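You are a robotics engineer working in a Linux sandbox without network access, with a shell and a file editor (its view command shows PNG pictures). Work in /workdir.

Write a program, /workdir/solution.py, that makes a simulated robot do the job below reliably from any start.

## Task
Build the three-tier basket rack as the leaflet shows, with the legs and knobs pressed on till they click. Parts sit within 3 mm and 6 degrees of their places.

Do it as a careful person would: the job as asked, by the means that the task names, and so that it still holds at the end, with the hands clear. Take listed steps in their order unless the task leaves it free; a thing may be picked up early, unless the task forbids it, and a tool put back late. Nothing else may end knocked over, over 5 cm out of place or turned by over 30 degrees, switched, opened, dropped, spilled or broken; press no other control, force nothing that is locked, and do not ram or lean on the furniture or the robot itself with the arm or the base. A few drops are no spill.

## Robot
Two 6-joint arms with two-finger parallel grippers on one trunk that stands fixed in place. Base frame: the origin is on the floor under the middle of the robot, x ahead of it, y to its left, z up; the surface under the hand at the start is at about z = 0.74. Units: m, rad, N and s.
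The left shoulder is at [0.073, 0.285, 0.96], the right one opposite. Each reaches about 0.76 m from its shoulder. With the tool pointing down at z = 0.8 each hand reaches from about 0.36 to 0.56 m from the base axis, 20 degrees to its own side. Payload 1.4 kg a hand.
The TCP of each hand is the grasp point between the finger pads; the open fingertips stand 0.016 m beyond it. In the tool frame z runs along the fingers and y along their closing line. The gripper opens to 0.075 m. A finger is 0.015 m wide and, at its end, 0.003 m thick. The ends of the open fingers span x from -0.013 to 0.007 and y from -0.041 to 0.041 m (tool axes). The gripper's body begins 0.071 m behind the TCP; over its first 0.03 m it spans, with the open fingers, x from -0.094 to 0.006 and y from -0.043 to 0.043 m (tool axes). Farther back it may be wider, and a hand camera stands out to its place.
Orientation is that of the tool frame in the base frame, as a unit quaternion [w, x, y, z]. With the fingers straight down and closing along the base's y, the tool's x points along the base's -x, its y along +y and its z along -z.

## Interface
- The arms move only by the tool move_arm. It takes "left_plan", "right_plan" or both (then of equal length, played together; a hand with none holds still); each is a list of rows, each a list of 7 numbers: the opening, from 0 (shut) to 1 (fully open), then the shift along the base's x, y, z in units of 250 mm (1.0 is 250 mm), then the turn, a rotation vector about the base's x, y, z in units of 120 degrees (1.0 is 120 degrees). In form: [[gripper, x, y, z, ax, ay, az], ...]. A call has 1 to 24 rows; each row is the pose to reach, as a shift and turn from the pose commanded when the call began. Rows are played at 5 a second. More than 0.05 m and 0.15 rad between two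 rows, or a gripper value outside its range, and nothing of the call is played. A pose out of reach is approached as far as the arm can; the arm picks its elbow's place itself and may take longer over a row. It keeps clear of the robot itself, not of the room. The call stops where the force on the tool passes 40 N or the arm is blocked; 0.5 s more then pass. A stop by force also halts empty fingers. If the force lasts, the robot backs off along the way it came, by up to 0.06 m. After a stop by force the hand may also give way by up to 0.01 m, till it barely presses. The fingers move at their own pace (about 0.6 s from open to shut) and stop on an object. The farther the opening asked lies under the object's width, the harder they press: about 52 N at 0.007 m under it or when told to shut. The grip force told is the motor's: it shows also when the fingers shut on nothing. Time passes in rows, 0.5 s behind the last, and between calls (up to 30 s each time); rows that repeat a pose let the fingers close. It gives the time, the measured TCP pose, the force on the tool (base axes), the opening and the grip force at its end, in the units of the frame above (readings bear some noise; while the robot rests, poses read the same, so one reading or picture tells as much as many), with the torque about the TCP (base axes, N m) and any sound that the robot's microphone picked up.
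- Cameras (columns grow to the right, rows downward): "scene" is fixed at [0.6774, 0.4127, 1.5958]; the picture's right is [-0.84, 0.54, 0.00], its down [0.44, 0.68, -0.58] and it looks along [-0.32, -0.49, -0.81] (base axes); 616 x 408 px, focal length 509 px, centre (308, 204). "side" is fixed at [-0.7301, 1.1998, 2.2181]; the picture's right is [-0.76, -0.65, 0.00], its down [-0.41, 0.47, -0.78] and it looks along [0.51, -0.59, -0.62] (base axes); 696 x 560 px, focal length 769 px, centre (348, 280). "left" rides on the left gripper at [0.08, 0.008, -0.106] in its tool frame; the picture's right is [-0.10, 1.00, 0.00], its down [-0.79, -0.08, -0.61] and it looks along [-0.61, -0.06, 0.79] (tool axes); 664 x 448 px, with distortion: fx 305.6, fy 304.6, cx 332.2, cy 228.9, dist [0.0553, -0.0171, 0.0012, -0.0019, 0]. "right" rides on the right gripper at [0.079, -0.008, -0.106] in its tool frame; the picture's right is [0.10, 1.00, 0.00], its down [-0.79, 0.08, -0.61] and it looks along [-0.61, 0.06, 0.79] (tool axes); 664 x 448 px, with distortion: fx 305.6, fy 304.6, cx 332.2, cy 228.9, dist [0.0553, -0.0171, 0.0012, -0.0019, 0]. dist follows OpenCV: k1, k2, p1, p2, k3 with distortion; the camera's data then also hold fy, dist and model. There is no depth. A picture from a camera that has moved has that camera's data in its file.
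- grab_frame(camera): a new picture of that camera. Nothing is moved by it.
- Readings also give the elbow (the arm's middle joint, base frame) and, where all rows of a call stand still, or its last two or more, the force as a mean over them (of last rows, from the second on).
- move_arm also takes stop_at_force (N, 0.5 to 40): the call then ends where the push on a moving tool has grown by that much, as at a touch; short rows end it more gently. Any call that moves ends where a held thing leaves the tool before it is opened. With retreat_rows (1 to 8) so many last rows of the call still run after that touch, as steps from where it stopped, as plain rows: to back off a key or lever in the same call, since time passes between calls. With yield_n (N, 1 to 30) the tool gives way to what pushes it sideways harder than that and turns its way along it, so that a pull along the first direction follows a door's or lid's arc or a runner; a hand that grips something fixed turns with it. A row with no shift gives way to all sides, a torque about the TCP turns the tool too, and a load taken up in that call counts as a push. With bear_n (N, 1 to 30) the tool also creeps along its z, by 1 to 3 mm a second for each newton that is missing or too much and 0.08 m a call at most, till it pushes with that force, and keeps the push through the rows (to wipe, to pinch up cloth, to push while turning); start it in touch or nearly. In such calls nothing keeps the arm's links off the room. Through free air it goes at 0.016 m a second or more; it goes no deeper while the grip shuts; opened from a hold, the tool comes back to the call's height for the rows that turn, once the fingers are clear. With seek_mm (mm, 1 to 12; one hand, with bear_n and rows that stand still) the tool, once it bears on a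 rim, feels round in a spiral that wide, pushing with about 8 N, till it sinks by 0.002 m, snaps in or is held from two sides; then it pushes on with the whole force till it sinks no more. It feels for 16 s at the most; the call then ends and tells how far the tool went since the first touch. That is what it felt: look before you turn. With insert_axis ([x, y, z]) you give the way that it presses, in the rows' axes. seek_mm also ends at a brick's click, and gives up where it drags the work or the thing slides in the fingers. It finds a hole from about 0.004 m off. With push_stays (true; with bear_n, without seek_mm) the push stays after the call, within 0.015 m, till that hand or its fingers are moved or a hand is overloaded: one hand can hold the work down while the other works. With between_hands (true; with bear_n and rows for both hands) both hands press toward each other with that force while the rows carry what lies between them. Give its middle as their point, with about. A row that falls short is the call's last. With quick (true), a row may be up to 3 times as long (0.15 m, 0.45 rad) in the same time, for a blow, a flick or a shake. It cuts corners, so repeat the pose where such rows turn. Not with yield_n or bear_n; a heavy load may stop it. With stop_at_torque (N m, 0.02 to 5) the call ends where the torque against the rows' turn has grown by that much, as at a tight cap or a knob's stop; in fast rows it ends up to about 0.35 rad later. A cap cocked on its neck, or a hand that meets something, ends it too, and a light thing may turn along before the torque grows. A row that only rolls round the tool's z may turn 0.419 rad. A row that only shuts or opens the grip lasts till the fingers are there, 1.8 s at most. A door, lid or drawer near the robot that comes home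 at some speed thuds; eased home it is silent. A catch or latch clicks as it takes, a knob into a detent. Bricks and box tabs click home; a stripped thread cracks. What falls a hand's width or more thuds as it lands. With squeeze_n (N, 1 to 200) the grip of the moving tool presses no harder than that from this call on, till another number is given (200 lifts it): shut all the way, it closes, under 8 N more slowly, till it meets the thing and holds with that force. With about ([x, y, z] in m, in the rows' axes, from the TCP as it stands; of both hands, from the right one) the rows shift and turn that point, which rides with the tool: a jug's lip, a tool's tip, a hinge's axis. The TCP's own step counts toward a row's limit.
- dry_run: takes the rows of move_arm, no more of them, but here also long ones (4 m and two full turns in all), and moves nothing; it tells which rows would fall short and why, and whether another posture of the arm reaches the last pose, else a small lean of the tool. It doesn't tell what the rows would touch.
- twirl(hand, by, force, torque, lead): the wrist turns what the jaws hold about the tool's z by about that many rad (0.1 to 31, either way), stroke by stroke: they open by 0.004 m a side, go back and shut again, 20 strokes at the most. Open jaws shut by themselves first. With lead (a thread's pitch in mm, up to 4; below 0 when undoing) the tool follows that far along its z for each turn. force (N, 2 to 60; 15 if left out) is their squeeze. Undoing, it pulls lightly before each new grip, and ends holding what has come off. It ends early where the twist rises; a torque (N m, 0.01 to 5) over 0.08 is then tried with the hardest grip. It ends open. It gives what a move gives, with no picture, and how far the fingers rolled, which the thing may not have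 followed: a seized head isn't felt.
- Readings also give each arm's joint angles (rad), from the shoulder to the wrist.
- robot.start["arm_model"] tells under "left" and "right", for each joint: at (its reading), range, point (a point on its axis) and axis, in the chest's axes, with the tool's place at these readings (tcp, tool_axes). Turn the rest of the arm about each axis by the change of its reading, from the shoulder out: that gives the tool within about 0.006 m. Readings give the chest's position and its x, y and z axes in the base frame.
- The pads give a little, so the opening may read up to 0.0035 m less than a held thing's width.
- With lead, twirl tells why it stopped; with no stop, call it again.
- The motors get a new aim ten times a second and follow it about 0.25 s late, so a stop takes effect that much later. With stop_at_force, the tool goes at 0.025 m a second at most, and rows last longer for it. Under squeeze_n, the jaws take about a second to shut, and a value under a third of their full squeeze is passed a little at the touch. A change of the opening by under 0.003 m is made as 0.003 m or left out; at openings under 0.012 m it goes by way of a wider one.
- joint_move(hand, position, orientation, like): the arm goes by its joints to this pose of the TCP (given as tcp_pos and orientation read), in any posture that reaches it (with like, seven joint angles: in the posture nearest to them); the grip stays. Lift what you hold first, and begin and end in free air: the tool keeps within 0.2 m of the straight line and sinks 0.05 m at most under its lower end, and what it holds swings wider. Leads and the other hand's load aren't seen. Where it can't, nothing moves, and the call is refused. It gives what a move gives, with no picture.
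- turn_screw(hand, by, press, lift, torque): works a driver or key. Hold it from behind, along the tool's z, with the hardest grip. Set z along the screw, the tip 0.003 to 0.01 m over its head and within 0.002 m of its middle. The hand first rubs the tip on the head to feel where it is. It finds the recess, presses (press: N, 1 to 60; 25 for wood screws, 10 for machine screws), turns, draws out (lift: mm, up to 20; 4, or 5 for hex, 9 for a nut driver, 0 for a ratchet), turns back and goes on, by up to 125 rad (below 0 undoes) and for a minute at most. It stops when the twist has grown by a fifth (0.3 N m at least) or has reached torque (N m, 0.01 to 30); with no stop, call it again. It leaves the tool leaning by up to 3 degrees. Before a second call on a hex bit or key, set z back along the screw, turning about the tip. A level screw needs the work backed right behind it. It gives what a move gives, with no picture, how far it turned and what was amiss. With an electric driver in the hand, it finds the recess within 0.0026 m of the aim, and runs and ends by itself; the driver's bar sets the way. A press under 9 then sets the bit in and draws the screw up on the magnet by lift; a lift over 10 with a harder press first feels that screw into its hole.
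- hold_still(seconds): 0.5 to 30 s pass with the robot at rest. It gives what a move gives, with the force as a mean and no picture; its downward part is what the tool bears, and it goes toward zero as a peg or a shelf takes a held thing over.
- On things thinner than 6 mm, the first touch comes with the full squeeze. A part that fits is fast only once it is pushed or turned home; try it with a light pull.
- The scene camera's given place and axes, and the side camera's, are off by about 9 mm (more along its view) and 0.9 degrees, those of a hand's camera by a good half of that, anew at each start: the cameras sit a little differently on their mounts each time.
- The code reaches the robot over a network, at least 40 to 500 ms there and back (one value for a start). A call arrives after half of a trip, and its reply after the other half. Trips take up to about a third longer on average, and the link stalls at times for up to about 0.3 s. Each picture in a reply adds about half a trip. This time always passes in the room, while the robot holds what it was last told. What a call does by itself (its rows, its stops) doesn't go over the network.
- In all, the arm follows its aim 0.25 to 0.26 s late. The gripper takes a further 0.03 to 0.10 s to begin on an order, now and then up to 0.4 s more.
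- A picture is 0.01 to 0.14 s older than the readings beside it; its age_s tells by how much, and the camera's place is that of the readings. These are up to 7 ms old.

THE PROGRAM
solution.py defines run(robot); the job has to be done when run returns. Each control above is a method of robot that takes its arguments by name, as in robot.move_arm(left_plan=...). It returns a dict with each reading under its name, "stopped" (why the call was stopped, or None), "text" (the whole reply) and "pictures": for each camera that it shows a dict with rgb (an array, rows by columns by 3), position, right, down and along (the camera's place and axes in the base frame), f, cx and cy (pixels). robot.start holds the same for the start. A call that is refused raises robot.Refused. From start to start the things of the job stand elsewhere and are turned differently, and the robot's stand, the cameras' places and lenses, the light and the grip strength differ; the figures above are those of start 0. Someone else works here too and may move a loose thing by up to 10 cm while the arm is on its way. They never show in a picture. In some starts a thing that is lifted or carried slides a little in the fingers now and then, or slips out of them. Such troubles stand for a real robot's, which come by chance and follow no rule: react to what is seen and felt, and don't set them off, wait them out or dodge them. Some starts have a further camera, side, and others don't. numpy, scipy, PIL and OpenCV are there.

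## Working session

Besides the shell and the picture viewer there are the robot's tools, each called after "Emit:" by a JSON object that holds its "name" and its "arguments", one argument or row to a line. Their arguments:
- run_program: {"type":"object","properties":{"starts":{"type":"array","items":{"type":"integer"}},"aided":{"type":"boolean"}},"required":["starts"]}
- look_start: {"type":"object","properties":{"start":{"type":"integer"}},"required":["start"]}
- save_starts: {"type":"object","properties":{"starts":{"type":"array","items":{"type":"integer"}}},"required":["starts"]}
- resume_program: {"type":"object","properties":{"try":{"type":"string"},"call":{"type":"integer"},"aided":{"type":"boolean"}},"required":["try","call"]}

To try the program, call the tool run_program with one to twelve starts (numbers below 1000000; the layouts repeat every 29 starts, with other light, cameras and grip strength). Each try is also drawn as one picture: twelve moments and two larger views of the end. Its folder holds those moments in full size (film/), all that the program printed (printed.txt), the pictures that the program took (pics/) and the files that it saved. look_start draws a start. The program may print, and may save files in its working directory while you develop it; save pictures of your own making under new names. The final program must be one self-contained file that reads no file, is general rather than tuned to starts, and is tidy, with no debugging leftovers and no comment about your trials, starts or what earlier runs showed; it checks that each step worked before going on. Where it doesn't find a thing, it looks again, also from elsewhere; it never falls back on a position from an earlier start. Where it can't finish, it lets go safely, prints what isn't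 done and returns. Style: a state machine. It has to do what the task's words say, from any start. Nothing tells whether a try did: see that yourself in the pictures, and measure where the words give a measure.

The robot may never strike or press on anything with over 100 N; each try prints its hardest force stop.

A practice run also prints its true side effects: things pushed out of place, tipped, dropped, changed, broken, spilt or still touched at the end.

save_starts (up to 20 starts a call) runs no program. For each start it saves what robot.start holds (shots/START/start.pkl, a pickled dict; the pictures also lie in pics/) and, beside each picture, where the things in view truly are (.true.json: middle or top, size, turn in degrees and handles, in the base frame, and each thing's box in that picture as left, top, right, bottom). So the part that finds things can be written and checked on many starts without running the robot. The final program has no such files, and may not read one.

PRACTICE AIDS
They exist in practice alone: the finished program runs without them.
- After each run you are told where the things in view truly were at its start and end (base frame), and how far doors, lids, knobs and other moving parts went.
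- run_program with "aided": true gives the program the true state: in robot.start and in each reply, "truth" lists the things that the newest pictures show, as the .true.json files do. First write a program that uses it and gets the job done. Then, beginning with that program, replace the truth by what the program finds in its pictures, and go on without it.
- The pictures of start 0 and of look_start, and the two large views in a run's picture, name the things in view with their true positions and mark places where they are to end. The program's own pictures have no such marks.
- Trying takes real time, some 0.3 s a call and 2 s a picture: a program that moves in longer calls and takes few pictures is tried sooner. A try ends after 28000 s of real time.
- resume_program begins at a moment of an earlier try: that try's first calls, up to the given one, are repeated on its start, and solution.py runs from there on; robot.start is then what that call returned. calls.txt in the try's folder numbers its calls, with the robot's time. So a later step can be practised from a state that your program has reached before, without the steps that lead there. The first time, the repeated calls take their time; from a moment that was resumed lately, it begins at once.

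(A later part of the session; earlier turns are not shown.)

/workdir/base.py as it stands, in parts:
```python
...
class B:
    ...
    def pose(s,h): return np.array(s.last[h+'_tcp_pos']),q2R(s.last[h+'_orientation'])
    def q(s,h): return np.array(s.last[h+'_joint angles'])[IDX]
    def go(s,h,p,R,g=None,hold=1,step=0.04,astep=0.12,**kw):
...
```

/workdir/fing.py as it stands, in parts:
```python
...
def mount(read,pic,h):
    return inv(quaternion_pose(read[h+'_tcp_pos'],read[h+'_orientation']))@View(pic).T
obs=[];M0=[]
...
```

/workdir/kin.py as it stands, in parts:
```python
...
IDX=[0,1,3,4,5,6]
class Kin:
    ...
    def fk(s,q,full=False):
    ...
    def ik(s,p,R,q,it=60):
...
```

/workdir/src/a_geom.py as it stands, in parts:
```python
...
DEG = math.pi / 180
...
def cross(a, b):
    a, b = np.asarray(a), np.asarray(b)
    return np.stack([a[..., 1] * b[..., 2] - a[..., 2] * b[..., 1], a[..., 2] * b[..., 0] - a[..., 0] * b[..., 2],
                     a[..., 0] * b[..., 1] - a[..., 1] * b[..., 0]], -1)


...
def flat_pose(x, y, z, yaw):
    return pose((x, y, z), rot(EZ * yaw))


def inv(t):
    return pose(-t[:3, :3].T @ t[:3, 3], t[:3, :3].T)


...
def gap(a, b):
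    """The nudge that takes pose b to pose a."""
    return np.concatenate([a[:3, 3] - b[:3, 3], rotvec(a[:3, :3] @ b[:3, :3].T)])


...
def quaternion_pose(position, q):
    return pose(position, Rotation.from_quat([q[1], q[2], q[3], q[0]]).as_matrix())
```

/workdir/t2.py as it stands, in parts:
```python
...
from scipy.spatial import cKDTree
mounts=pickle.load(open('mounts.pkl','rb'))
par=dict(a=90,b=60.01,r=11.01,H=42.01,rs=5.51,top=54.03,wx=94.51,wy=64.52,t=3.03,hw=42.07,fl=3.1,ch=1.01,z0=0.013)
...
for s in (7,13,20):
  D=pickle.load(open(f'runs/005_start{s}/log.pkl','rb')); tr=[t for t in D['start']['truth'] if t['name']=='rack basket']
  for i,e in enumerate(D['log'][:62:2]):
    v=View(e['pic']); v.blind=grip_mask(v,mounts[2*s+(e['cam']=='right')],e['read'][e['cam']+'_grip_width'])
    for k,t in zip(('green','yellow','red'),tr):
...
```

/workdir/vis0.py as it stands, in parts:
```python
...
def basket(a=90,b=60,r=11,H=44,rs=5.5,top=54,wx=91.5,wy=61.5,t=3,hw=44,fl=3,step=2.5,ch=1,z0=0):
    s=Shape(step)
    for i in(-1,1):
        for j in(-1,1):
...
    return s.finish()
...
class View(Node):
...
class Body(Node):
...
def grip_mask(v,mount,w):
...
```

View /workdir/tmp/a.png

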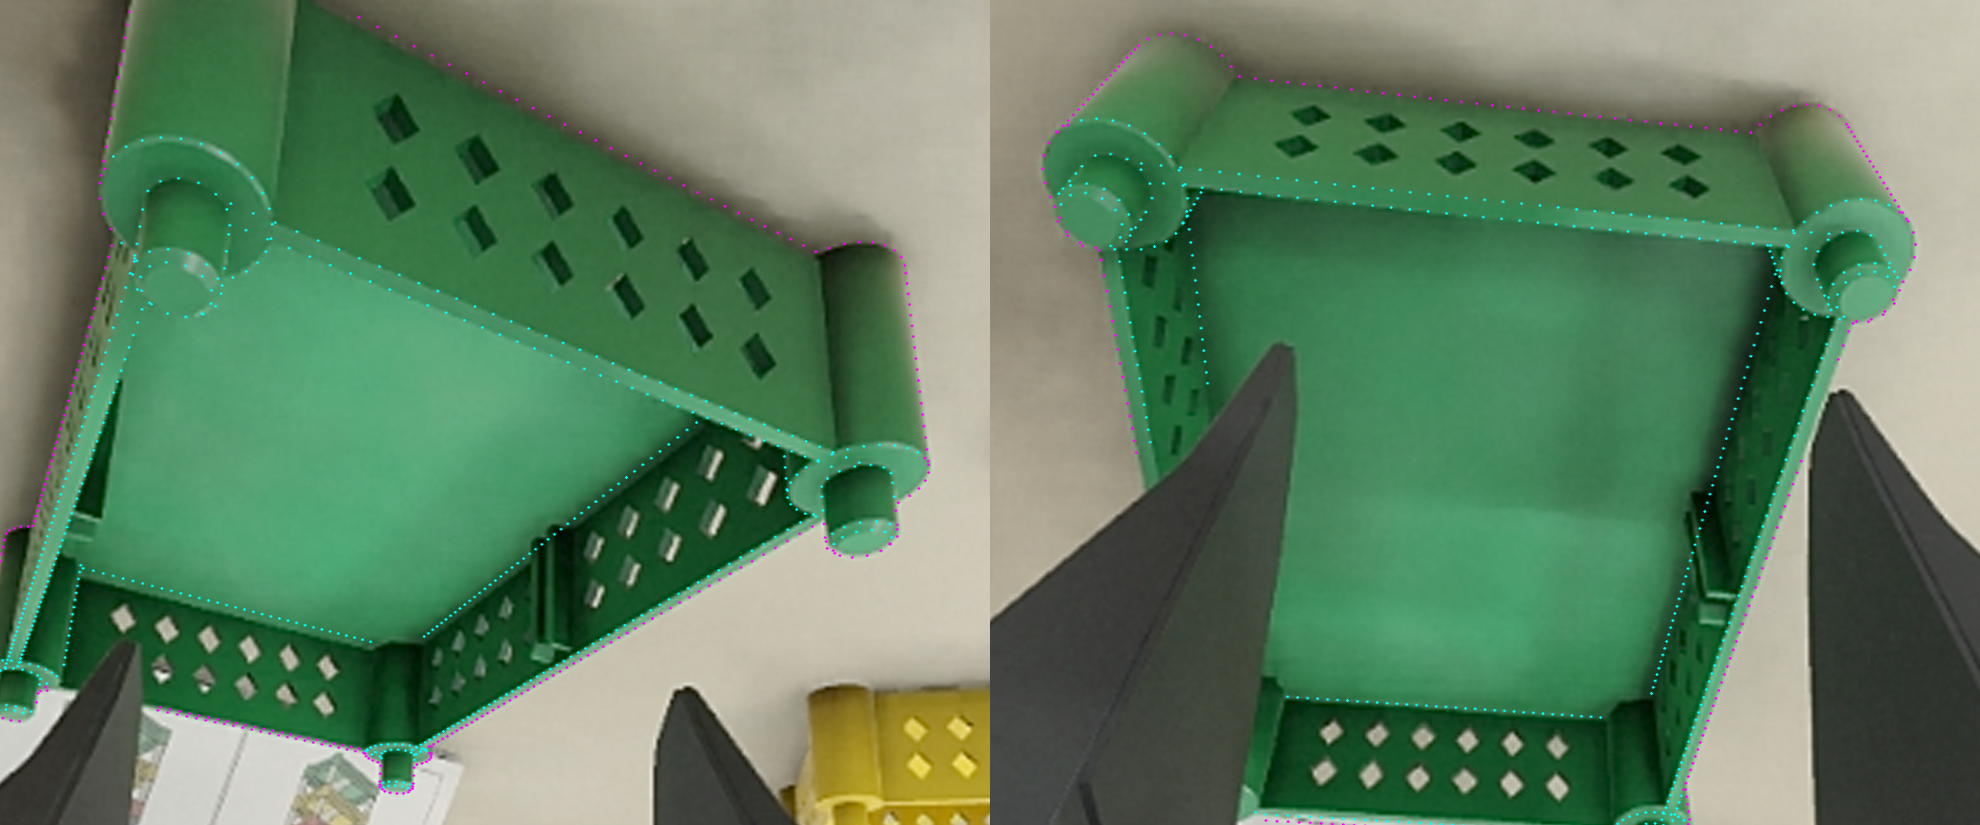

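```bash
cd /workdir; sed -i 's/^def basket(.*/def basket(a=90,b=60,r=10.9,H=41.5,rs=5.4,top=53.6,wx=94.55,wy=64.55,t=3.1,hw=41.9,fl=5.9,step=2.5,ch=1.2,z0=1.8):/' vis0.py
cat > t4.py <<'E'
from vis0 import *
from kin import Kin,IDX
mounts=[m for m in pickle.load(open('mounts.pkl','rb'))]
for m in mounts: m[0,3]+=0.00175
sh=basket(); out=[]
for s in (4,7,13,20):
  D=pickle.load(open(f'runs/005_start{s}/log.pkl','rb')); V=[]
  for i,e in enumerate(D['log'][:62]):
    if 27<=i<31 or i>57: continue
    tr=[t for t in e['truth'] if t['name']=='rack basket']
    tr=sorted(tr,key=lambda t:t['centre'][1]); allb=sorted([t for t in D['start']['truth'] if t['name']=='rack basket'],key=lambda t:t['centre'][1])
    h=e['cam']; v=View(e['pic']); M=mounts[2*s+(h=='right')]; v.blind=grip_mask(v,M,e['read'][h+'_grip_width'])
    B=[]
    for t in tr:
        k=int(np.argmin([np.linalg.norm(np.subtract(t['centre'],a['centre'])) for a in allb]))
        B.append(Body(sh,('red','green','yellow')[k],flat_pose(*t['centre'][:2],0.74,t['yaw']*DEG),[.0003,.0003,1e-5,1e-5,1e-5,.005]))
    st,_,H=fit([v],B); n=sum(x[1] for x in st); q=sum(x[1]*x[2] for x in st)/max(n,1)
    if n<300 or q<0.7: print(s,i,'bad',n,q); continue
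    rd=e['read']; Tr=quaternion_pose(rd[h+'_tcp_pos'],rd[h+'_orientation']); Tt=v.T@inv(M)
    k=Kin(D['start'],h); q0=k.ik(Tr[:3,3],Tr[:3,:3],np.array(rd[h+'_joint angles'])[IDX])[0]
    mv=[m for m in D['mv'] if m['h']==h and m['read']['time']<=rd['time']]
    out.append(dict(s=s,i=i,h=h,q=q0,Tr=Tr,Tt=Tt,k=k,dirn=mv[-1]['qc']-mv[-2]['qc'],C=np.linalg.inv(H)[:6,:6],Tc=v.T,M=M))
pickle.dump(out,open('armdata.pkl','wb'))
E
python3 t4.py; cat > t5.py <<'E'
from vis0 import *
from kin import Kin
O=pickle.load(open('armdata.pkl','rb'))
np.set_printoptions(precision=1)
for o in O:
    if o['s']==7:
        p,R,P,A=o['k'].fk(o['q'],True); J=np.vstack([np.cross(A,p-P).T,A.T]); e=gap(o['Tt'],o['Tr'])
        print(o['i'],o['h'][0],o['q'],'err',e*([1e3]*3+[57.3]*3),'dq',np.linalg.solve(J,e)*1e3,''.join('+' if d>0 else '-' for d in o['dirn']))
E
python3 t5.py
```

```text
4 26 bad 289 0.6959515570934256
4 31 bad 1117 0.6209489704565803
4 36 bad 1424 0.6908988764044944
4 37 bad 1553 0.6780103026400516
4 47 bad 1435 0.6657282229965157
4 48 bad 1457 0.6566026080988333
4 49 bad 1421 0.6316045038705138
4 55 bad 595 0.66
4 57 bad 429 0.6897202797202797
7 1 bad 1203 0.6886367414796342
7 22 bad 1159 0.6187834339948232
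7 26 bad 485 0.6455051546391752
7 37 bad 1139 0.639982440737489
13 2 bad 1519 0.617024358130349
13 3 bad 956 0.4673430962343096
13 10 bad 1365 0.6676263736263737
13 15 bad 712 0.5879775280898876
13 23 bad 778 0.497866323907455
13 25 bad 1100 0.6617
13 57 bad 354 0.675677966101695
20 12 bad 715 0.6343076923076922
20 34 bad 769 0.5577113133940182
20 39 bad 936 0.6926709401709401
20 43 bad 1460 0.6446780821917808
20 48 bad 1279 0.6966692728694293
20 57 bad 392 0.6583673469387756
0 r [ 0.5 -0.   2.2  0.4  1.4  0. ] err [-4.   0.2  3.5  0.9 -1.3  0.4] dq [  3.8 -36.1  33.3 -24.8  -4.1  -0.1] +++--+
2 r [-0.2  0.3  1.8  0.8  1.  -0.1] err [-2.5 -1.9  4.3  0.6 -1.8  0.3] dq [-14.3 -29.4  28.4 -20.1 -22.2 -14.9] --+-+-
3 r [ 0.2  0.4  1.8  0.2  2.  -1.3] err [-3.2 -1.2  4.1  1.  -1.4  0.3] dq [ -6.2 -33.   38.7 -33.6 -17.8  -0.6] +++-+-
4 r [0.3 0.8 0.7 1.4 2.  0.9] err [-2.   2.3  0.   1.3 -1.3 -0.2] dq [  1.  -58.5 102.5 -69.3 -13.2   8.3] ++-+++
5 r [0.3 0.8 0.7 1.5 2.  0.9] err [-2.3  5.1 -0.3  1.4 -1.2 -0.1] dq [  6.2 -51.1  89.8 -61.1 -14.8  10.8] ------
6 r [0.3 0.8 0.8 1.4 2.  0.8] err [-2.   2.4 -0.4  1.2 -1.1 -0.3] dq [  1.1 -47.9  84.9 -56.8 -12.7   9.9] ++++++
7 r [-0.3  0.5  1.6  0.6  0.7 -1.1] err [-2.3 -3.5  4.   0.4 -1.7  0.1] dq [-15.  -21.5  27.5 -19.8 -20.3 -17. ] --+---
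8 r [ 0.2  0.5  1.3  1.   1.2 -0.1] err [-2.3 -0.4  2.8  0.9 -1.4  0.1] dq [ -4.1 -36.3  49.3 -38.5 -12.3  -2.3] ++-+++
9 r [ 1.   0.9  0.8  0.4  2.3 -0.5] err [-5.8  1.7 -2.1  0.7 -0.3  0.2] dq [  9.9 -25.2  58.7 -41.4   3.    7.3] ++--+-
10 r [ 0.9  0.7  1.5  0.9  2.2 -1.3] err [-4.7  3.1 -2.4  1.4 -0.3 -0.3] dq [ 10.2 -10.2  21.3 -21.7 -10.   19.4] --++--
11 r [0.2 0.9 0.7 1.5 1.4 0.6] err [-2.   1.3  1.6  1.  -1.6 -0.1] dq [ -0.7 -67.5 116.5 -79.7 -11.7   1.7] -+-+-+
12 r [ 1.1  0.8  1.   1.5  2.2 -1.5] err [-4.7  1.6 -4.3  1.5 -0.2 -0.8] dq [  8.  -10.2  27.2 -26.5 -13.7  25.3] +-+++-
13 r [0.9 0.4 1.7 1.  2.2 1. ] err [-6.5  5.2 -1.3  1.4 -0.3  0. ] dq [ 18.3 -15.3  23.2 -17.2  -8.9  23.4] --+--+
14 r [-0.1  0.1  2.4 -0.2  1.5 -1.3] err [-0.7  2.9 10.4 -0.4 -0.4 -0.1] dq [ 12.8 -33.6  -7.9  33.5  15.4   3.7] --+---
15 r [-0.4  0.2  2.3 -0.1  0.9 -1.3] err [-3.6 -2.8  7.3  0.  -1.7  0.4] dq [-19.8 -27.6  20.8 -12.5 -27.9 -13.8] -+-+-+
16 r [1.1 1.  0.8 0.5 2.  0.7] err [-8.6  3.9 -2.5  0.5 -0.3  0.6] dq [ 14.9 -20.9  55.7 -43.1   3.6   3.1] ++-+++
17 r [1.1 1.1 0.7 0.5 2.  0.7] err [-9.6  3.9 -2.8  0.6 -0.3  0.5] dq [ 16.5 -28.3  72.  -52.9   4.8   5.9] ------
18 r [1.1 1.1 0.7 0.5 2.  0.6] err [-5.7  2.4 -2.4  0.6 -0.2  0.2] dq [ 10.  -22.3  58.2 -43.9   4.4   5.7] ++++++
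19 r [-0.1  0.4  1.6  0.9  1.   0. ] err [-2.2 -1.7  3.2  0.6 -1.8  0.1] dq [-10.7 -30.5  36.3 -29.2 -17.6 -10.8] --++--
20 r [-0.2  0.2  1.8  0.6  1.5 -0.9] err [-1.8 -0.1  4.8  0.9 -1.6  0.6] dq [-11.8 -30.1  25.7 -19.9 -28.3  -8.8] --+-+-
21 r [-0.2 -0.   2.2  0.1  1.4  1. ] err [-4.7 -0.8  7.1  0.3 -1.7  0.3] dq [-10.7 -37.5  27.3 -17.8 -18.2  -3.4] +-+--+
23 r [ 0.1  0.9  0.9  1.3  1.  -1.6] err [-0.1 -4.1  3.5  0.6 -1.9 -0.5] dq [-11.  -50.   79.5 -61.2  -7.9  -2.1] ++-++-
24 r [0.4 0.9 1.1 0.3 0.9 0.8] err [-6.7 -3.9  2.3  0.5 -1.  -0. ] dq [ -1.5 -51.4  94.7 -63.1  -1.7  -0. ] +-+--+
25 r [0.  0.1 2.1 0.1 2.  1.9] err [-3.   3.5  6.8  0.9 -1.5  0.7] dq [  1.2 -31.1  26.1 -21.5 -18.3   1.9] --+-++
31 l [0.7 1.  0.6 1.5 2.5 0.8] err [-4.6 -3.5 -0.8 -1.5 -1.4  0.1] dq [  9.9 -70.5 130.5 -81.8  -4.8  17.8] ++-+++
32 l [ 0.3  0.5  1.9 -0.   2.   1.2] err [-5.2 -2.   4.9 -0.9 -1.2 -0.5] dq [  4.  -30.6  43.  -37.   -8.9   1.7] --+--+
33 l [1.1 0.4 1.8 0.4 2.2 1.4] err [-4.9 -2.2  1.  -1.1 -0.8  0.2] dq [ 15.5 -12.9  25.8 -27.1  12.9  16. ] +--+++
34 l [ 0.9  0.5  1.6  0.6  1.9 -0.7] err [ 0.9 -0.7  0.4 -1.6  0.2  0.1] dq [ -7.5 -12.1  16.8 -24.1 -20.2   3.5] -+-+--
35 l [1.  0.3 1.7 0.4 2.  1.8] err [-5.1 -1.   1.4 -1.  -0.9  0.1] dq [ 13.3 -19.4  36.2 -35.7  12.6   9.9] +-+-++
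36 l [1.  0.3 1.7 0.4 2.  1.8] err [-7.  -2.4  1.4 -0.9 -1.  -0. ] dq [ 18.9 -19.   35.6 -34.5  15.3  12.1] ------
38 l [ 0.4  0.   2.2  0.4  1.  -1.3] err [-2.9  1.5  3.7 -0.4 -1.   0.5] dq [  1.2 -32.6  26.3 -17.6   5.3  10.9] --++--
39 l [ 0.4  0.8  0.9  1.1  0.9 -1.8] err [-1.9  1.4  3.2 -0.2 -1.   0.5] dq [  0.5 -41.   65.5 -48.    5.2   9.5] ++-+--
40 l [ 0.9  0.1  2.3  0.4  2.1 -1.7] err [-4.8  0.1  3.8 -0.9 -0.9  0.7] dq [ 17.  -20.   12.2   1.   14.4  30.4] +-+-++
41 l [ 0.2  0.7  1.1  0.9  1.6 -0.2] err [-2.7 -0.8  2.7 -0.7 -1.3  0.5] dq [  0.5 -40.3  60.6 -45.3  -3.8  10.8] -+-+-+
42 l [ 0.7  0.5  1.3  0.8  1.8 -0.5] err [-4.  -1.4  2.  -0.9 -0.5  0.4] dq [  7.3 -22.6  29.5 -20.7   3.   15.5] +-+-+-
43 l [ 0.7 -0.1  2.3  0.4  1.9  0.6] err [-4.6 -1.6  2.6 -1.  -1.   0.3] dq [ 15.8 -29.2  23.6 -12.4  10.4  19.2] +-+-++
44 l [0.5 0.9 0.7 1.4 2.2 0.3] err [-3.7 -3.6  0.2 -1.3 -1.4  0.4] dq [  7.9 -56.3  98.9 -63.2  -4.3  19. ] -+-++-
45 l [ 1.1 -0.   2.5 -0.5  2.1 -1.8] err [-5.9  1.7  3.8 -0.8 -0.6  0.4] dq [ 19.9 -18.9  16.3 -10.5  25.6   8.9] +-+---
46 l [0.  0.3 1.6 0.8 1.5 1.5] err [-1.9  0.4  5.7 -0.7 -1.6  0. ] dq [ -5.5 -32.   31.2 -26.5 -12.4  -0.7] -+-+-+
47 l [1.1 0.5 1.6 1.  2.2 1.6] err [-4.3 -4.3 -1.8 -1.4 -1.1  0.6] dq [ 17.2  -7.2  20.6 -21.3   6.2  35.2] ++-+++
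48 l [1.1 0.6 1.6 1.  2.3 1.6] err [-4.9 -4.6 -2.5 -1.2 -1.1  0.4] dq [ 19.2  -3.4  17.8 -18.5   6.2  35.2] ------
49 l [1.1 0.5 1.6 1.  2.3 1.6] err [-3.6 -3.5 -1.6 -1.2 -0.9  0.8] dq [ 14.3  -5.   16.3 -15.2   5.2  35.5] ++++++
50 l [ 0.9  0.2  2.4 -0.4  2.  -1.1] err [-6.6 -0.2  3.7 -0.9 -0.7  0.1] dq [ 18.2 -21.5  23.6 -17.6  17.1  10.4] --+---
51 l [0.3 0.6 1.7 0.  0.7 0.8] err [-5.9  1.   3.7 -0.6 -0.7  0.1] dq [  1.1 -30.5  45.5 -37.2  -2.3   9.5] -+-+-+
52 l [ 0.1  0.4  2.  -0.1  1.5  0.1] err [-4.4 -0.6  4.9 -1.1 -1.2 -0.6] dq [ -6.3 -30.6  38.  -29.1 -23.5   1.7] --+-+-
53 l [ 0.4  1.   0.7  1.3  2.2 -0.3] err [-3.5  0.7  0.4 -1.2 -1.5  0.4] dq [ -1.5 -81.6 147.1 -93.2  -8.4   8.9] ++-++-
54 l [ 0.5  0.2  2.   0.4  1.2 -1.3] err [-2.2  3.   3.5 -0.4 -0.9  0.8] dq [ -1.3 -29.5  30.3 -22.3   7.5  10.7] +-+---
55 l [0.5 1.1 0.7 0.9 0.9 0.6] err [-2.3  3.2  1.2 -0.3 -0.8  0.6] dq [ -3.  -70.6 135.9 -86.3   3.7   8.3] ++-+-+
56 l [0.4 0.9 0.5 1.5 2.  1.2] err [-3.7 -3.7  2.1 -1.2 -1.3 -0.2] dq [   6.  -121.7  226.7 -131.2  -10.2    4.9] ---+++
57 l [0.3 0.2 2.1 0.8 1.6 0.3] err [ 5.9 -0.6  1.3 -1.  -1.   0.1] dq [-11.1  -3.1  -5.5 -14.1 -10.7  -8.6] -+-+--
```

```bash
cd /workdir; ls; ls runs; cat src/a_geom.py src/b_shape.py
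```

```text
armdata.pkl
base.py
base2.py
e1.py
e2.py
e3.py
e4.py
fing.py
kin.py
mont.py
mounts.pkl
pics
runs
shots
solution.py
src
start0
t1.py
t2.py
t3.py
t4.py
t5.py
tmp
tri.py
vis0.py
003_start0
004_start1
004_start2
004_start3
004_start4
005_start13
005_start20
005_start4
005_start7
006_start7
import math

import cv2
import numpy as np
from scipy import ndimage
from scipy.spatial import ConvexHull
from scipy.spatial.transform import Rotation

cv2.setNumThreads(1)
MM = 0.001
DEG = math.pi / 180
EX, EY, EZ = np.eye(3)


# ---------------------------------------------------------------- geometry

def unit(v):
    return v / np.maximum(np.linalg.norm(v, axis=-1, keepdims=True), 1e-12)


def cross(a, b):
    a, b = np.asarray(a), np.asarray(b)
    return np.stack([a[..., 1] * b[..., 2] - a[..., 2] * b[..., 1], a[..., 2] * b[..., 0] - a[..., 0] * b[..., 2],
                     a[..., 0] * b[..., 1] - a[..., 1] * b[..., 0]], -1)


def rot(v):
    """Rotation matrix of a rotation vector."""
    x, y, z = v
    angle = math.sqrt(x * x + y * y + z * z)
    if angle < 1e-12:
        return np.eye(3)
    k = np.array([[0, -z, y], [z, 0, -x], [-y, x, 0]]) / angle
    return np.eye(3) + math.sin(angle) * k + (1 - math.cos(angle)) * k @ k


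def rotvec(r):
    """Rotation vector of a rotation matrix."""
    v = np.array([r[2, 1] - r[1, 2], r[0, 2] - r[2, 0], r[1, 0] - r[0, 1]]) / 2
    s, c = math.sqrt(v @ v), (r[0, 0] + r[1, 1] + r[2, 2] - 1) / 2
    if s < 1e-6:
        return v if c > 0 else Rotation.from_matrix(r).as_rotvec()
    return v * (math.atan2(s, c) / s)


def pose(p=(0, 0, 0), r=None):
    t = np.eye(4)
    t[:3, 3] = p
    if r is not None:
        t[:3, :3] = r
    return t


def flat_pose(x, y, z, yaw):
    return pose((x, y, z), rot(EZ * yaw))


def inv(t):
    return pose(-t[:3, :3].T @ t[:3, 3], t[:3, :3].T)


def apply(t, points):
    return np.asarray(points) @ t[:3, :3].T + t[:3, 3]


def nudge(t, d):
    """Pose t shifted by d[:3] and turned about its own origin by d[3:], both in its parent's axes."""
    return pose(t[:3, 3] + d[:3], rot(d[3:]) @ t[:3, :3])


def gap(a, b):
    """The nudge that takes pose b to pose a."""
    return np.concatenate([a[:3, 3] - b[:3, 3], rotvec(a[:3, :3] @ b[:3, :3].T)])


def yaw_of(t):
    return math.atan2(t[1, 0], t[0, 0])


def wrap(angle, period=2 * math.pi):
    return (angle + period / 2) % period - period / 2


def angle_between(a, b):
    return math.atan2(np.linalg.norm(cross(a, b)), np.dot(a, b))


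def turn_onto(a, b):
    """The least rotation that takes direction a to direction b."""
    return rot(unit(cross(a, b)) * angle_between(a, b))


def quaternion_pose(position, q):
    return pose(position, Rotation.from_quat([q[1], q[2], q[3], q[0]]).as_matrix())


# ---------------------------------------------------------------- shapes

class Shape:
    """A union of convex solids and upright cylinders, with sample points on its edges (sizes in mm)."""

    def __init__(self, step=2.0):
        self.step = step
        self.hulls, self.cylinders, self.corners = [], [], []
        self.points, self.tangents, self.limbs = [], [], []

    def line(self, a, b):
        a, b = np.array(a, float), np.array(b, float)
        n = int(np.linalg.norm(b - a) / self.step)
        for k in range(n):
            self.points.append(a + (b - a) * (k + 0.5) / n)
            self.tangents.append(unit(b - a))

    def circle(self, x, y, z, radius):
        n = int(2 * math.pi * radius / self.step * 1.3)
        for a in np.arange(n) * 2 * math.pi / n:
            self.points.append([x + radius * math.cos(a), y + radius * math.sin(a), z])
            self.tangents.append([-math.sin(a), math.cos(a), 0])

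    def hull(self, corners):
        corners = np.array(corners, float)
        planes = ConvexHull(corners).equations
        self.hulls.append(planes[np.unique(planes.round(4), axis=0, return_index=True)[1]])
        self.corners.append(corners)

    def prism(self, near, far, edges=True):
        self.hull(list(near) + list(far))
        for k in range(len(near) if edges else 0):
            self.line(near[k - 1], near[k])
            self.line(far[k - 1], far[k])
            self.line(near[k], far[k])

    def box(self, xs, ys, zs, edges=True):
        ring = [(xs[0], ys[0]), (xs[1], ys[0]), (xs[1], ys[1]), (xs[0], ys[1])]
        self.prism([(x, y, zs[0]) for x, y in ring], [(x, y, zs[1]) for x, y in ring], edges)

    def cylinder(self, x, y, zs, radius, rims=(True, True)):
        self.cylinders.append((x, y, zs[0], zs[1], radius))
        self.corners.append([(x + i * radius, y + j * radius, z) for i in (-1, 1) for j in (-1, 1) for z in zs])
        n = int((zs[1] - zs[0]) / self.step * 1.3)
        self.limbs += [(x, y, zs[0] + (zs[1] - zs[0]) * (k + 0.5) / n, radius, 0.0) for k in range(n)]
        for z, rim in zip(zs, rims):
            if rim:
                self.circle(x, y, z, radius)

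    def finish(self):
        most = max([len(h) for h in self.hulls], default=0)
        self.hulls = np.array([np.vstack([h] + [h[:1]] * (most - len(h))) * [1, 1, 1, MM] for h in self.hulls])
        self.cylinders = np.array(self.cylinders, float).reshape(-1, 5) * MM
        self.points = np.array(self.points, float).reshape(-1, 3) * MM
        self.tangents = np.array(self.tangents, float).reshape(-1, 3)
        self.limbs = np.array(self.limbs, float).reshape(-1, 5) * [MM, MM, MM, MM, 1]
        self.corners = np.vstack(self.corners) * MM
        self.low, self.high = self.corners.min(0), self.corners.max(0)
        self.middle = (self.low + self.high) / 2
        self.radius = np.linalg.norm(self.high - self.middle)
        return self

    def edges(self, eye):
        """Points and tangents of the sharp edges, and of the round surfaces' outlines as seen from eye."""
        points, tangents = [self.points], [self.tangents]
        if len(self.limbs):
            axis, radius, slope = self.limbs[:, :3], self.limbs[:, 3], self.limbs[:, 4]
            to_eye = eye - axis
            reach = np.maximum(np.hypot(to_eye[:, 0], to_eye[:, 1]), 1e-6)
            u = to_eye * [1, 1, 0] / reach[:, None]
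            cos = (radius + slope * to_eye[:, 2]) / reach
            seen = np.abs(cos) < 1
            sin = np.sqrt(np.maximum(1 - cos * cos, 0))
            for side in (-1, 1):
                out = u * cos[:, None] + side * cross(EZ, u) * sin[:, None]
                points.append((axis + out * radius[:, None])[seen])
                tangents.append(unit(EZ + out * slope[:, None])[seen])
        return np.vstack(points), np.vstack(tangents)

    def hit(self, eye, rays):
        """For each ray eye + t * ray, the least t at which it meets the shape (inf for none)."""
        first = np.full(len(rays), np.inf)
        to_middle = self.middle - eye
        miss = to_middle @ to_middle - (rays @ to_middle) ** 2 / (rays * rays).sum(1)
        near = np.flatnonzero(miss < self.radius ** 2)
        if not len(near):
            return first
        d = rays[near]
        best = np.full(len(d), np.inf)
        with np.errstate(divide="ignore", invalid="ignore"):
            for planes in self.hulls:
                rate = planes[:, :3] @ d.T
                t = -(planes[:, :3] @ eye + planes[:, 3])[:, None] / rate
                enter, leave = np.where(rate < 0, t, 0).max(0), np.where(rate > 0, t, np.inf).min(0)
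                best = np.where(enter < leave, np.minimum(best, enter), best)
            a = d[:, 0] ** 2 + d[:, 1] ** 2
            for x, y, z0, z1, radius in self.cylinders:
                ox, oy = eye[0] - x, eye[1] - y
                b = d[:, 0] * ox + d[:, 1] * oy
                root = np.sqrt(b * b - a * (ox * ox + oy * oy - radius * radius))
                t0, t1 = (z0 - eye[2]) / d[:, 2], (z1 - eye[2]) / d[:, 2]
                enter = np.maximum(np.maximum((-b - root) / a, np.minimum(t0, t1)), 0)
                leave = np.minimum((-b + root) / a, np.maximum(t0, t1))
                best = np.where(enter < leave, np.minimum(best, enter), best)
        first[near] = best
        return first

    def distance(self, points):
        """About how far each point lies outside the shape (below 0 inside)."""
        best = np.full(len(points), np.inf)
        for planes in self.hulls:
            depth = planes[:, :3] @ points.T + planes[:, 3:]
            most = depth.max(0)
            if len(planes) == 6:
                most = np.where(most > 0, np.sqrt((np.maximum(depth, 0) ** 2).sum(0)), most)
            best = np.minimum(best, most)
        for x, y, z0, z1, radius in self.cylinders:
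            across = np.hypot(points[:, 0] - x, points[:, 1] - y) - radius
            along = np.maximum(z0 - points[:, 2], points[:, 2] - z1)
            best = np.minimum(best, np.where((across > 0) & (along > 0), np.hypot(across, along),
                                             np.maximum(across, along)))
        return best
```

```bash
cd /workdir; cat kin.py base2.py vis0.py
```

```text
import numpy as np, pickle
from scipy.spatial.transform import Rotation as Rot
def rv(v): return Rot.from_rotvec(v).as_matrix()
def lg(R): return Rot.from_matrix(R).as_rotvec()
def q2R(q): return Rot.from_quat([q[1],q[2],q[3],q[0]]).as_matrix()
def R2q(R):
    q=Rot.from_matrix(R).as_quat(); return [q[3],q[0],q[1],q[2]]
IDX=[0,1,3,4,5,6]
class Kin:
    def __init__(s,start,hand):
        m=start['arm_model'][hand]; c=np.array(start['chest position'])
        s.q0=np.array(m['at'])[IDX]; s.lim=np.array(m['range'])[IDX]
        s.pt=np.array(m['point'])[IDX]+c; s.ax=np.array(m['axis'])[IDX]; s.ax/=np.linalg.norm(s.ax,axis=1)[:,None]
        s.p0=np.array(m['tcp'])+c; s.R0=Rot.from_matrix(np.array(m['tool_axes']).T).as_matrix()
    def fk(s,q,full=False):
        R=np.eye(3); t=np.zeros(3); P=[];A=[]
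        for i in range(6):
            P.append(R@s.pt[i]+t); A.append(R@s.ax[i])
            r=rv(s.ax[i]*(q[i]-s.q0[i]))
            t=t+R@(s.pt[i]-r@s.pt[i]); R=R@r
        p=R@s.p0+t; R=R@s.R0
        if full: return p,R,np.array(P),np.array(A)
        return p,R
    def ik(s,p,R,q,it=60):
        q=np.array(q,float)
        for k in range(it):
            pp,RR,P,A=s.fk(q,True)
            e=np.r_[p-pp,0.2*lg(R@RR.T)]
            if np.linalg.norm(e)<1e-5: break
            J=np.vstack([np.cross(A,pp-P).T,0.2*A.T])
            d=np.linalg.solve(J.T@J+1e-4*np.eye(6),J.T@e)
            d*=min(1,0.4/np.abs(d).max())
            q=np.clip(q+d,s.lim[:,0],s.lim[:,1])
        return q,np.linalg.norm(e)
class C(B):
    """keeps the commanded pose"""
    def __init__(s,robot):
        B.__init__(s,robot); s.cmd={h:s.pose(h) for h in ('left','right')}; s.qc={h:s.q(h) for h in ('left','right')}; s.mv=[]
    def jm(s,h,p,R,like=None):
        kw={}
        if like is not None: kw['like']=[float(x) for x in np.insert(like,2,0)]
        s.last=s.r.joint_move(hand=h,position=[float(x) for x in p],orientation=[float(x) for x in R2q(R)],**kw)
        s.cmd[h]=(np.array(p,float),R); s.qc[h]=s.k[h].ik(np.array(p,float),R,s.q(h))[0]
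        s.rec(h,'jm')
    def rec(s,h,tag):
        p1,R1=s.pose(h); qm=s.k[h].ik(p1,R1,s.q(h))[0]
        s.mv.append(dict(h=h,tag=tag,qc=s.qc[h].copy(),q=s.q(h),qm=qm,cmd=s.cmd[h],read={k:v for k,v in s.last.items() if k not in('pictures','truth','text')}))
        print(h,tag,'t',s.last['time'],'qc',s.qc[h],'q-qc mrad',np.round((s.q(h)-s.qc[h])*1000,1),'dp',np.round((p1-s.cmd[h][0])*1000,1),s.last['stopped'],s.last[h+'_force'])
    def path(s,h,poses,g=None,tag='',**kw):
        if g is not None: s.g[h]=g
        for i in range(0,len(poses),24):
            p0,R0=s.cmd[h]
            rows=[[float(x) for x in [s.g[h],*((p-p0)/0.25),*(lg(R@R0.T)/np.radians(120))]] for p,R in poses[i:i+24]]
            s.last=s.r.move_arm(**{h+'_plan':rows},**kw)
            s.cmd[h]=poses[i:i+24][-1]
        s.qc[h]=s.k[h].ik(*s.cmd[h],s.q(h))[0]
        s.rec(h,tag)
    def to(s,h,p,R,g=None,hold=0,step=0.04,astep=0.12,tag='to',**kw):
        p0,R0=s.cmd[h]; d=np.array(p)-p0; w=lg(R@R0.T)
        n=max(1,int(np.ceil(max(np.linalg.norm(d)/step,np.linalg.norm(w)/astep))))
        s.path(h,[(p0+d*min(1,(i+1)/n),rv(w*min(1,(i+1)/n))@R0) for i in range(n+hold)],g,tag,**kw)
    def toq(s,h,q,**kw): s.to(h,*s.k[h].fk(q),**kw)
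exec(open('/workdir/src/a_geom.py').read()); exec(open('/workdir/src/b_shape.py').read())
import pickle
np.set_printoptions(precision=4,suppress=True,linewidth=170)
def basket(a=90,b=60,r=10.9,H=41.5,rs=5.4,top=53.6,wx=94.55,wy=64.55,t=3.1,hw=41.9,fl=5.9,step=2.5,ch=1.2,z0=1.8):
    s=Shape(step)
    for i in(-1,1):
        for j in(-1,1):
            s.cylinder(i*a,j*b,(0,H),r); s.cylinder(i*a,j*b,(H,top-ch),rs); s.cylinder(i*a,j*b,(top-ch,top),rs-ch,(False,True))
        s.box((-a,a),sorted((i*wy,i*(wy-t))),(z0,hw)); s.box(sorted((i*wx,i*(wx-t))),(-b,b),(z0,hw))
    s.box((-wx+t,wx-t),(-wy+t,wy-t),(z0,fl))
    return s.finish()
class Node:
    def __init__(s,T,sigma,parent=None):
        s.T=T.copy(); s.T0=T.copy(); s.info=np.diag(1/np.array(sigma,float)**2); s.parent=parent
    def world(s): return s.T if s.parent is None else s.parent.world()@s.T
    def chain(s): return [s]+(s.parent.chain() if s.parent else [])
class View(Node):
    def __init__(s,pic,T=None,sigma=(.01,)*3+(.06,)*3):
        Node.__init__(s,pose(pic['position'],Rotation.from_matrix(np.array([pic['right'],pic['down'],pic['along']]).T).as_matrix()) if T is None else T,sigma)
        s.rgb=pic['rgb'].astype(np.float32); s.f=np.array([pic['f'],pic.get('fy',pic['f'])]); s.c=np.array([pic['cx'],pic['cy']])-0.5
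        s.dist=np.array(pic.get('dist',np.zeros(5))); s.h,s.w=s.rgb.shape[:2]; s.blind=np.zeros((s.h,s.w),bool); s.maps={}
    def proj(s,X):
        z=np.maximum(X[:,2],1e-3); x=np.clip(X[:,0]/z,-1.6,1.6); y=np.clip(X[:,1]/z,-1.6,1.6); k1,k2,p1,p2,_=s.dist; r2=x*x+y*y; k=1+k1*r2+k2*r2*r2
        return np.stack([x*k+2*p1*x*y+p2*(r2+2*x*x),y*k+p1*(r2+2*y*y)+2*p2*x*y],1)*s.f+s.c
    def member(s,kind):
        if kind not in s.maps:
            im=cv2.GaussianBlur(s.rgb,(0,0),0.8); R,G,B=im[...,0],im[...,1],im[...,2]; S=R+G+B+25
            m={'green':lambda:((G-np.maximum(R,B))/S-0.022)/0.025,'red':lambda:((R-np.maximum(G,B))/S-0.09)/0.05,'yellow':lambda:((np.minimum(R,G*1.1)-B)/S-0.2)/0.06,'blue':lambda:((B-R)/S-0.13)/0.06}[kind]()
            m=np.clip(m,-1,1).astype(np.float32); n,lab,st,_=cv2.connectedComponentsWithStats((m<0.3).astype(np.uint8),connectivity=4)
            m[(st[:,4]<150)[lab]]=1; s.maps[kind]=m
        return s.maps[kind]
class Body(Node):
    def __init__(s,shape,kind,T,sigma,parent=None):
        Node.__init__(s,T,sigma,parent); s.shape=shape; s.kind=kind
def sample(img,U): return cv2.remap(img,U[...,0].astype(np.float32),U[...,1].astype(np.float32),cv2.INTER_LINEAR,borderMode=cv2.BORDER_REPLICATE)
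def visible(v,b,others,skip=1):
    Tco=inv(v.world())@b.world(); eye=inv(Tco)[:3,3]
    P,T=b.shape.edges(eye); P=P[::skip];T=T[::skip]; X=apply(Tco,P); u=v.proj(X)
    ok=(X[:,2]>0.02)&(u[:,0]>3)&(u[:,0]<v.w-4)&(u[:,1]>3)&(u[:,1]<v.h-4)
    ok[ok]=~v.blind[u[ok,1].astype(int),u[ok,0].astype(int)]
    P,T=P[ok],T[ok]; D=P-eye; L=np.linalg.norm(D,axis=1)
    ok=b.shape.hit(eye,D)>1-0.0005/L
    P,T,D,L=P[ok],T[ok],D[ok],L[ok]
    m=unit(cross(D,T))*(1.5*L/v.f[0])[:,None]
    a,c=np.isinf(b.shape.hit(eye,D+m)),np.isinf(b.shape.hit(eye,D-m))
    m[c]*=-1; outline=a^c; ok=np.ones(len(P),bool)
    for o in others:
        if o is b: continue
        To=inv(o.world())@b.world(); e=apply(To,eye)
        for k in(-1.5,1.5): ok&=o.shape.hit(e,(D+k*m)@To[:3,:3].T)>1
    P,T,m,outline=P[ok],T[ok],m[ok],outline[ok]
    u=v.proj(apply(Tco,P)); t=unit(v.proj(apply(Tco,P+1e-4*T))-u); n=np.stack([-t[:,1],t[:,0]],1)
    n*=np.sign((n*(v.proj(apply(Tco,P+m))-u)).sum(1))[:,None]
    return P,u,n,outline
def measure(v,b,others,L):
    P,u,n,out=visible(v,b,others,2 if L>6 else 1)
    if L>2.5: P,u,n,out=P[out],u[out],n[out],out[out]
    if len(P)==0: return P,u,n,np.zeros(0)
    if L>2.5:
        s=np.arange(-L-4,L+4.1,1.0); U=u[:,None]+n[:,None]*s[:,None]
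        M=sample(v.member(b.kind),U); M*=(sample((~v.blind).astype(np.float32),U)>0.99)&(U[...,0]>0)&(U[...,0]<v.w-1)&(U[...,1]>0)&(U[...,1]<v.h-1)
        C=np.cumsum(M,1); k=4
        sc=np.minimum(C[:,k:-k]-C[:,:-2*k],C[:,k:-k]-C[:,2*k:])/k; ss=s[k:-k]+0.5
        j=(sc-0.3*np.abs(ss)/L).argmax(1); ok=sc[np.arange(len(j)),j]>0.3; d=ss[j]; w=np.ones(len(P))
    else:
        s=np.arange(-L-1,L+1.1,0.5); t=np.stack([-n[:,1],n[:,0]],1); U=u[:,None]+n[:,None]*s[:,None]
        I=sum(sample(v.rgb,U+k*t[:,None]) for k in(-1,0,1))/3
        G=np.linalg.norm(I[:,2:]-I[:,:-2],axis=2); ss=s[1:-1]; i=np.arange(len(G))
        peak=(G[:,1:-1]>=G[:,2:])&(G[:,1:-1]>G[:,:-2])
        j=(G[:,1:-1]*peak*np.exp(-0.5*(ss[1:-1]/L)**2)).argmax(1)+1
        g0,g1,g2=G[i,j-1],G[i,j],G[i,j+1]; ok=peak[i,j-1]&(g1>8)
        d=ss[j]+0.25*(g0-g2)/np.minimum(g0-2*g1+g2,-1e-6); w=np.clip(g1/30,0,1)*np.where(out,1,0.5)
    return P[ok],(u+n*d[:,None])[ok],n[ok],w[ok]
def fit(views,bodies,ranges=(30,20,20,12,12,8,8,5,5,3,3,2,1.5,1.5),others=()):
    nodes=list(views)+list(bodies); ix={id(n):6*k for k,n in enumerate(nodes)}
    for L in ranges:
        M=[(v,b,*measure(v,b,list(bodies)+list(others),L)) for v in views for b in bodies]
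        for it in range(3):
            H=np.zeros((6*len(nodes),)*2); g=np.zeros(6*len(nodes)); stats=[]
            for n in nodes:
                i=ix[id(n)]; H[i:i+6,i:i+6]+=n.info; g[i:i+6]-=n.info@gap(n.T,n.T0)
            for v,b,P,u,n,w in M:
                if not len(P): continue
                Tw=v.world(); Xw=apply(b.world(),P); X=apply(inv(Tw),Xw); r=((u-v.proj(X))*n).sum(1)
                a=np.c_[n,-(n*X[:,:2]).sum(1)/X[:,2]]*(v.f[0]/X[:,2:])@Tw[:3,:3].T
                J=np.zeros((len(P),len(g)))
                for sg,ch in((1,b.chain()),(-1,v.chain())):
                    for k in ch:
                        Rp=np.eye(3) if k.parent is None else k.parent.world()[:3,:3]; i=ix[id(k)]
                        J[:,i:i+3]+=sg*a@Rp; J[:,i+3:i+6]+=sg*cross(Xw-k.world()[:3,3],a)@Rp
                sc=L*((0.8,0.6,0.5) if L>2.5 else (0.5,0.4,0.3))[it]; W=w/(1+(r/sc)**2)**2/max(L/2,1)**2
                H+=J.T@(J*W[:,None]); g+=J.T@(W*r); stats.append((b.kind,len(r),np.mean(np.abs(r)<0.7).round(2),np.median(np.abs(r)).round(2)))
            d=np.linalg.solve(H,g)
            for n in nodes: n.T=nudge(n.T,d[ix[id(n)]:ix[id(n)]+6])
    return stats,M,H
def draw(v,bodies,s=2,others=()):
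    im=cv2.resize(v.rgb[...,::-1].astype(np.uint8),None,fx=s,fy=s,interpolation=cv2.INTER_CUBIC)
    for b in bodies:
        P,u,n,o=visible(v,b,list(bodies)+list(others))
        for p,k in zip(u,o): cv2.circle(im,(int(((p[0]+.5)*s-.5)*16),int(((p[1]+.5)*s-.5)*16)),12,(255,0,255) if k else (255,255,0),-1,cv2.LINE_AA,4)
    return im
def grip_mask(v,mount,w):
    m=np.zeros((v.h,v.w),np.uint8); T=inv(mount)
    def poly(P):
        u=v.proj(apply(T,np.array(P,float)*MM)); cv2.fillConvexPoly(m,cv2.convexHull(u.round().astype(np.int32)),1)
    w*=500
    for sd in(-1,1):
        sec=[(15,-6,6,0,2.5),(-14,-28,8,0,6.5),(-40,-53,8,0,17),(-62,-80,8,0,25)]
        R=[[(x,sd*(w+y),z) for x in(xb,xf) for y in(yi,yo)] for z,xb,xf,yi,yo in sec]
        for a,b in zip(R,R[1:]): poly(a+b)
    for y in np.arange(-w-25,w+20,10): poly([(x,y+k,z) for x in(-80,9) for k in(0,11) for z in(-61,-90)])
    m[405:]=1
    return cv2.dilate(m,np.ones((7,7),np.uint8))>0
```

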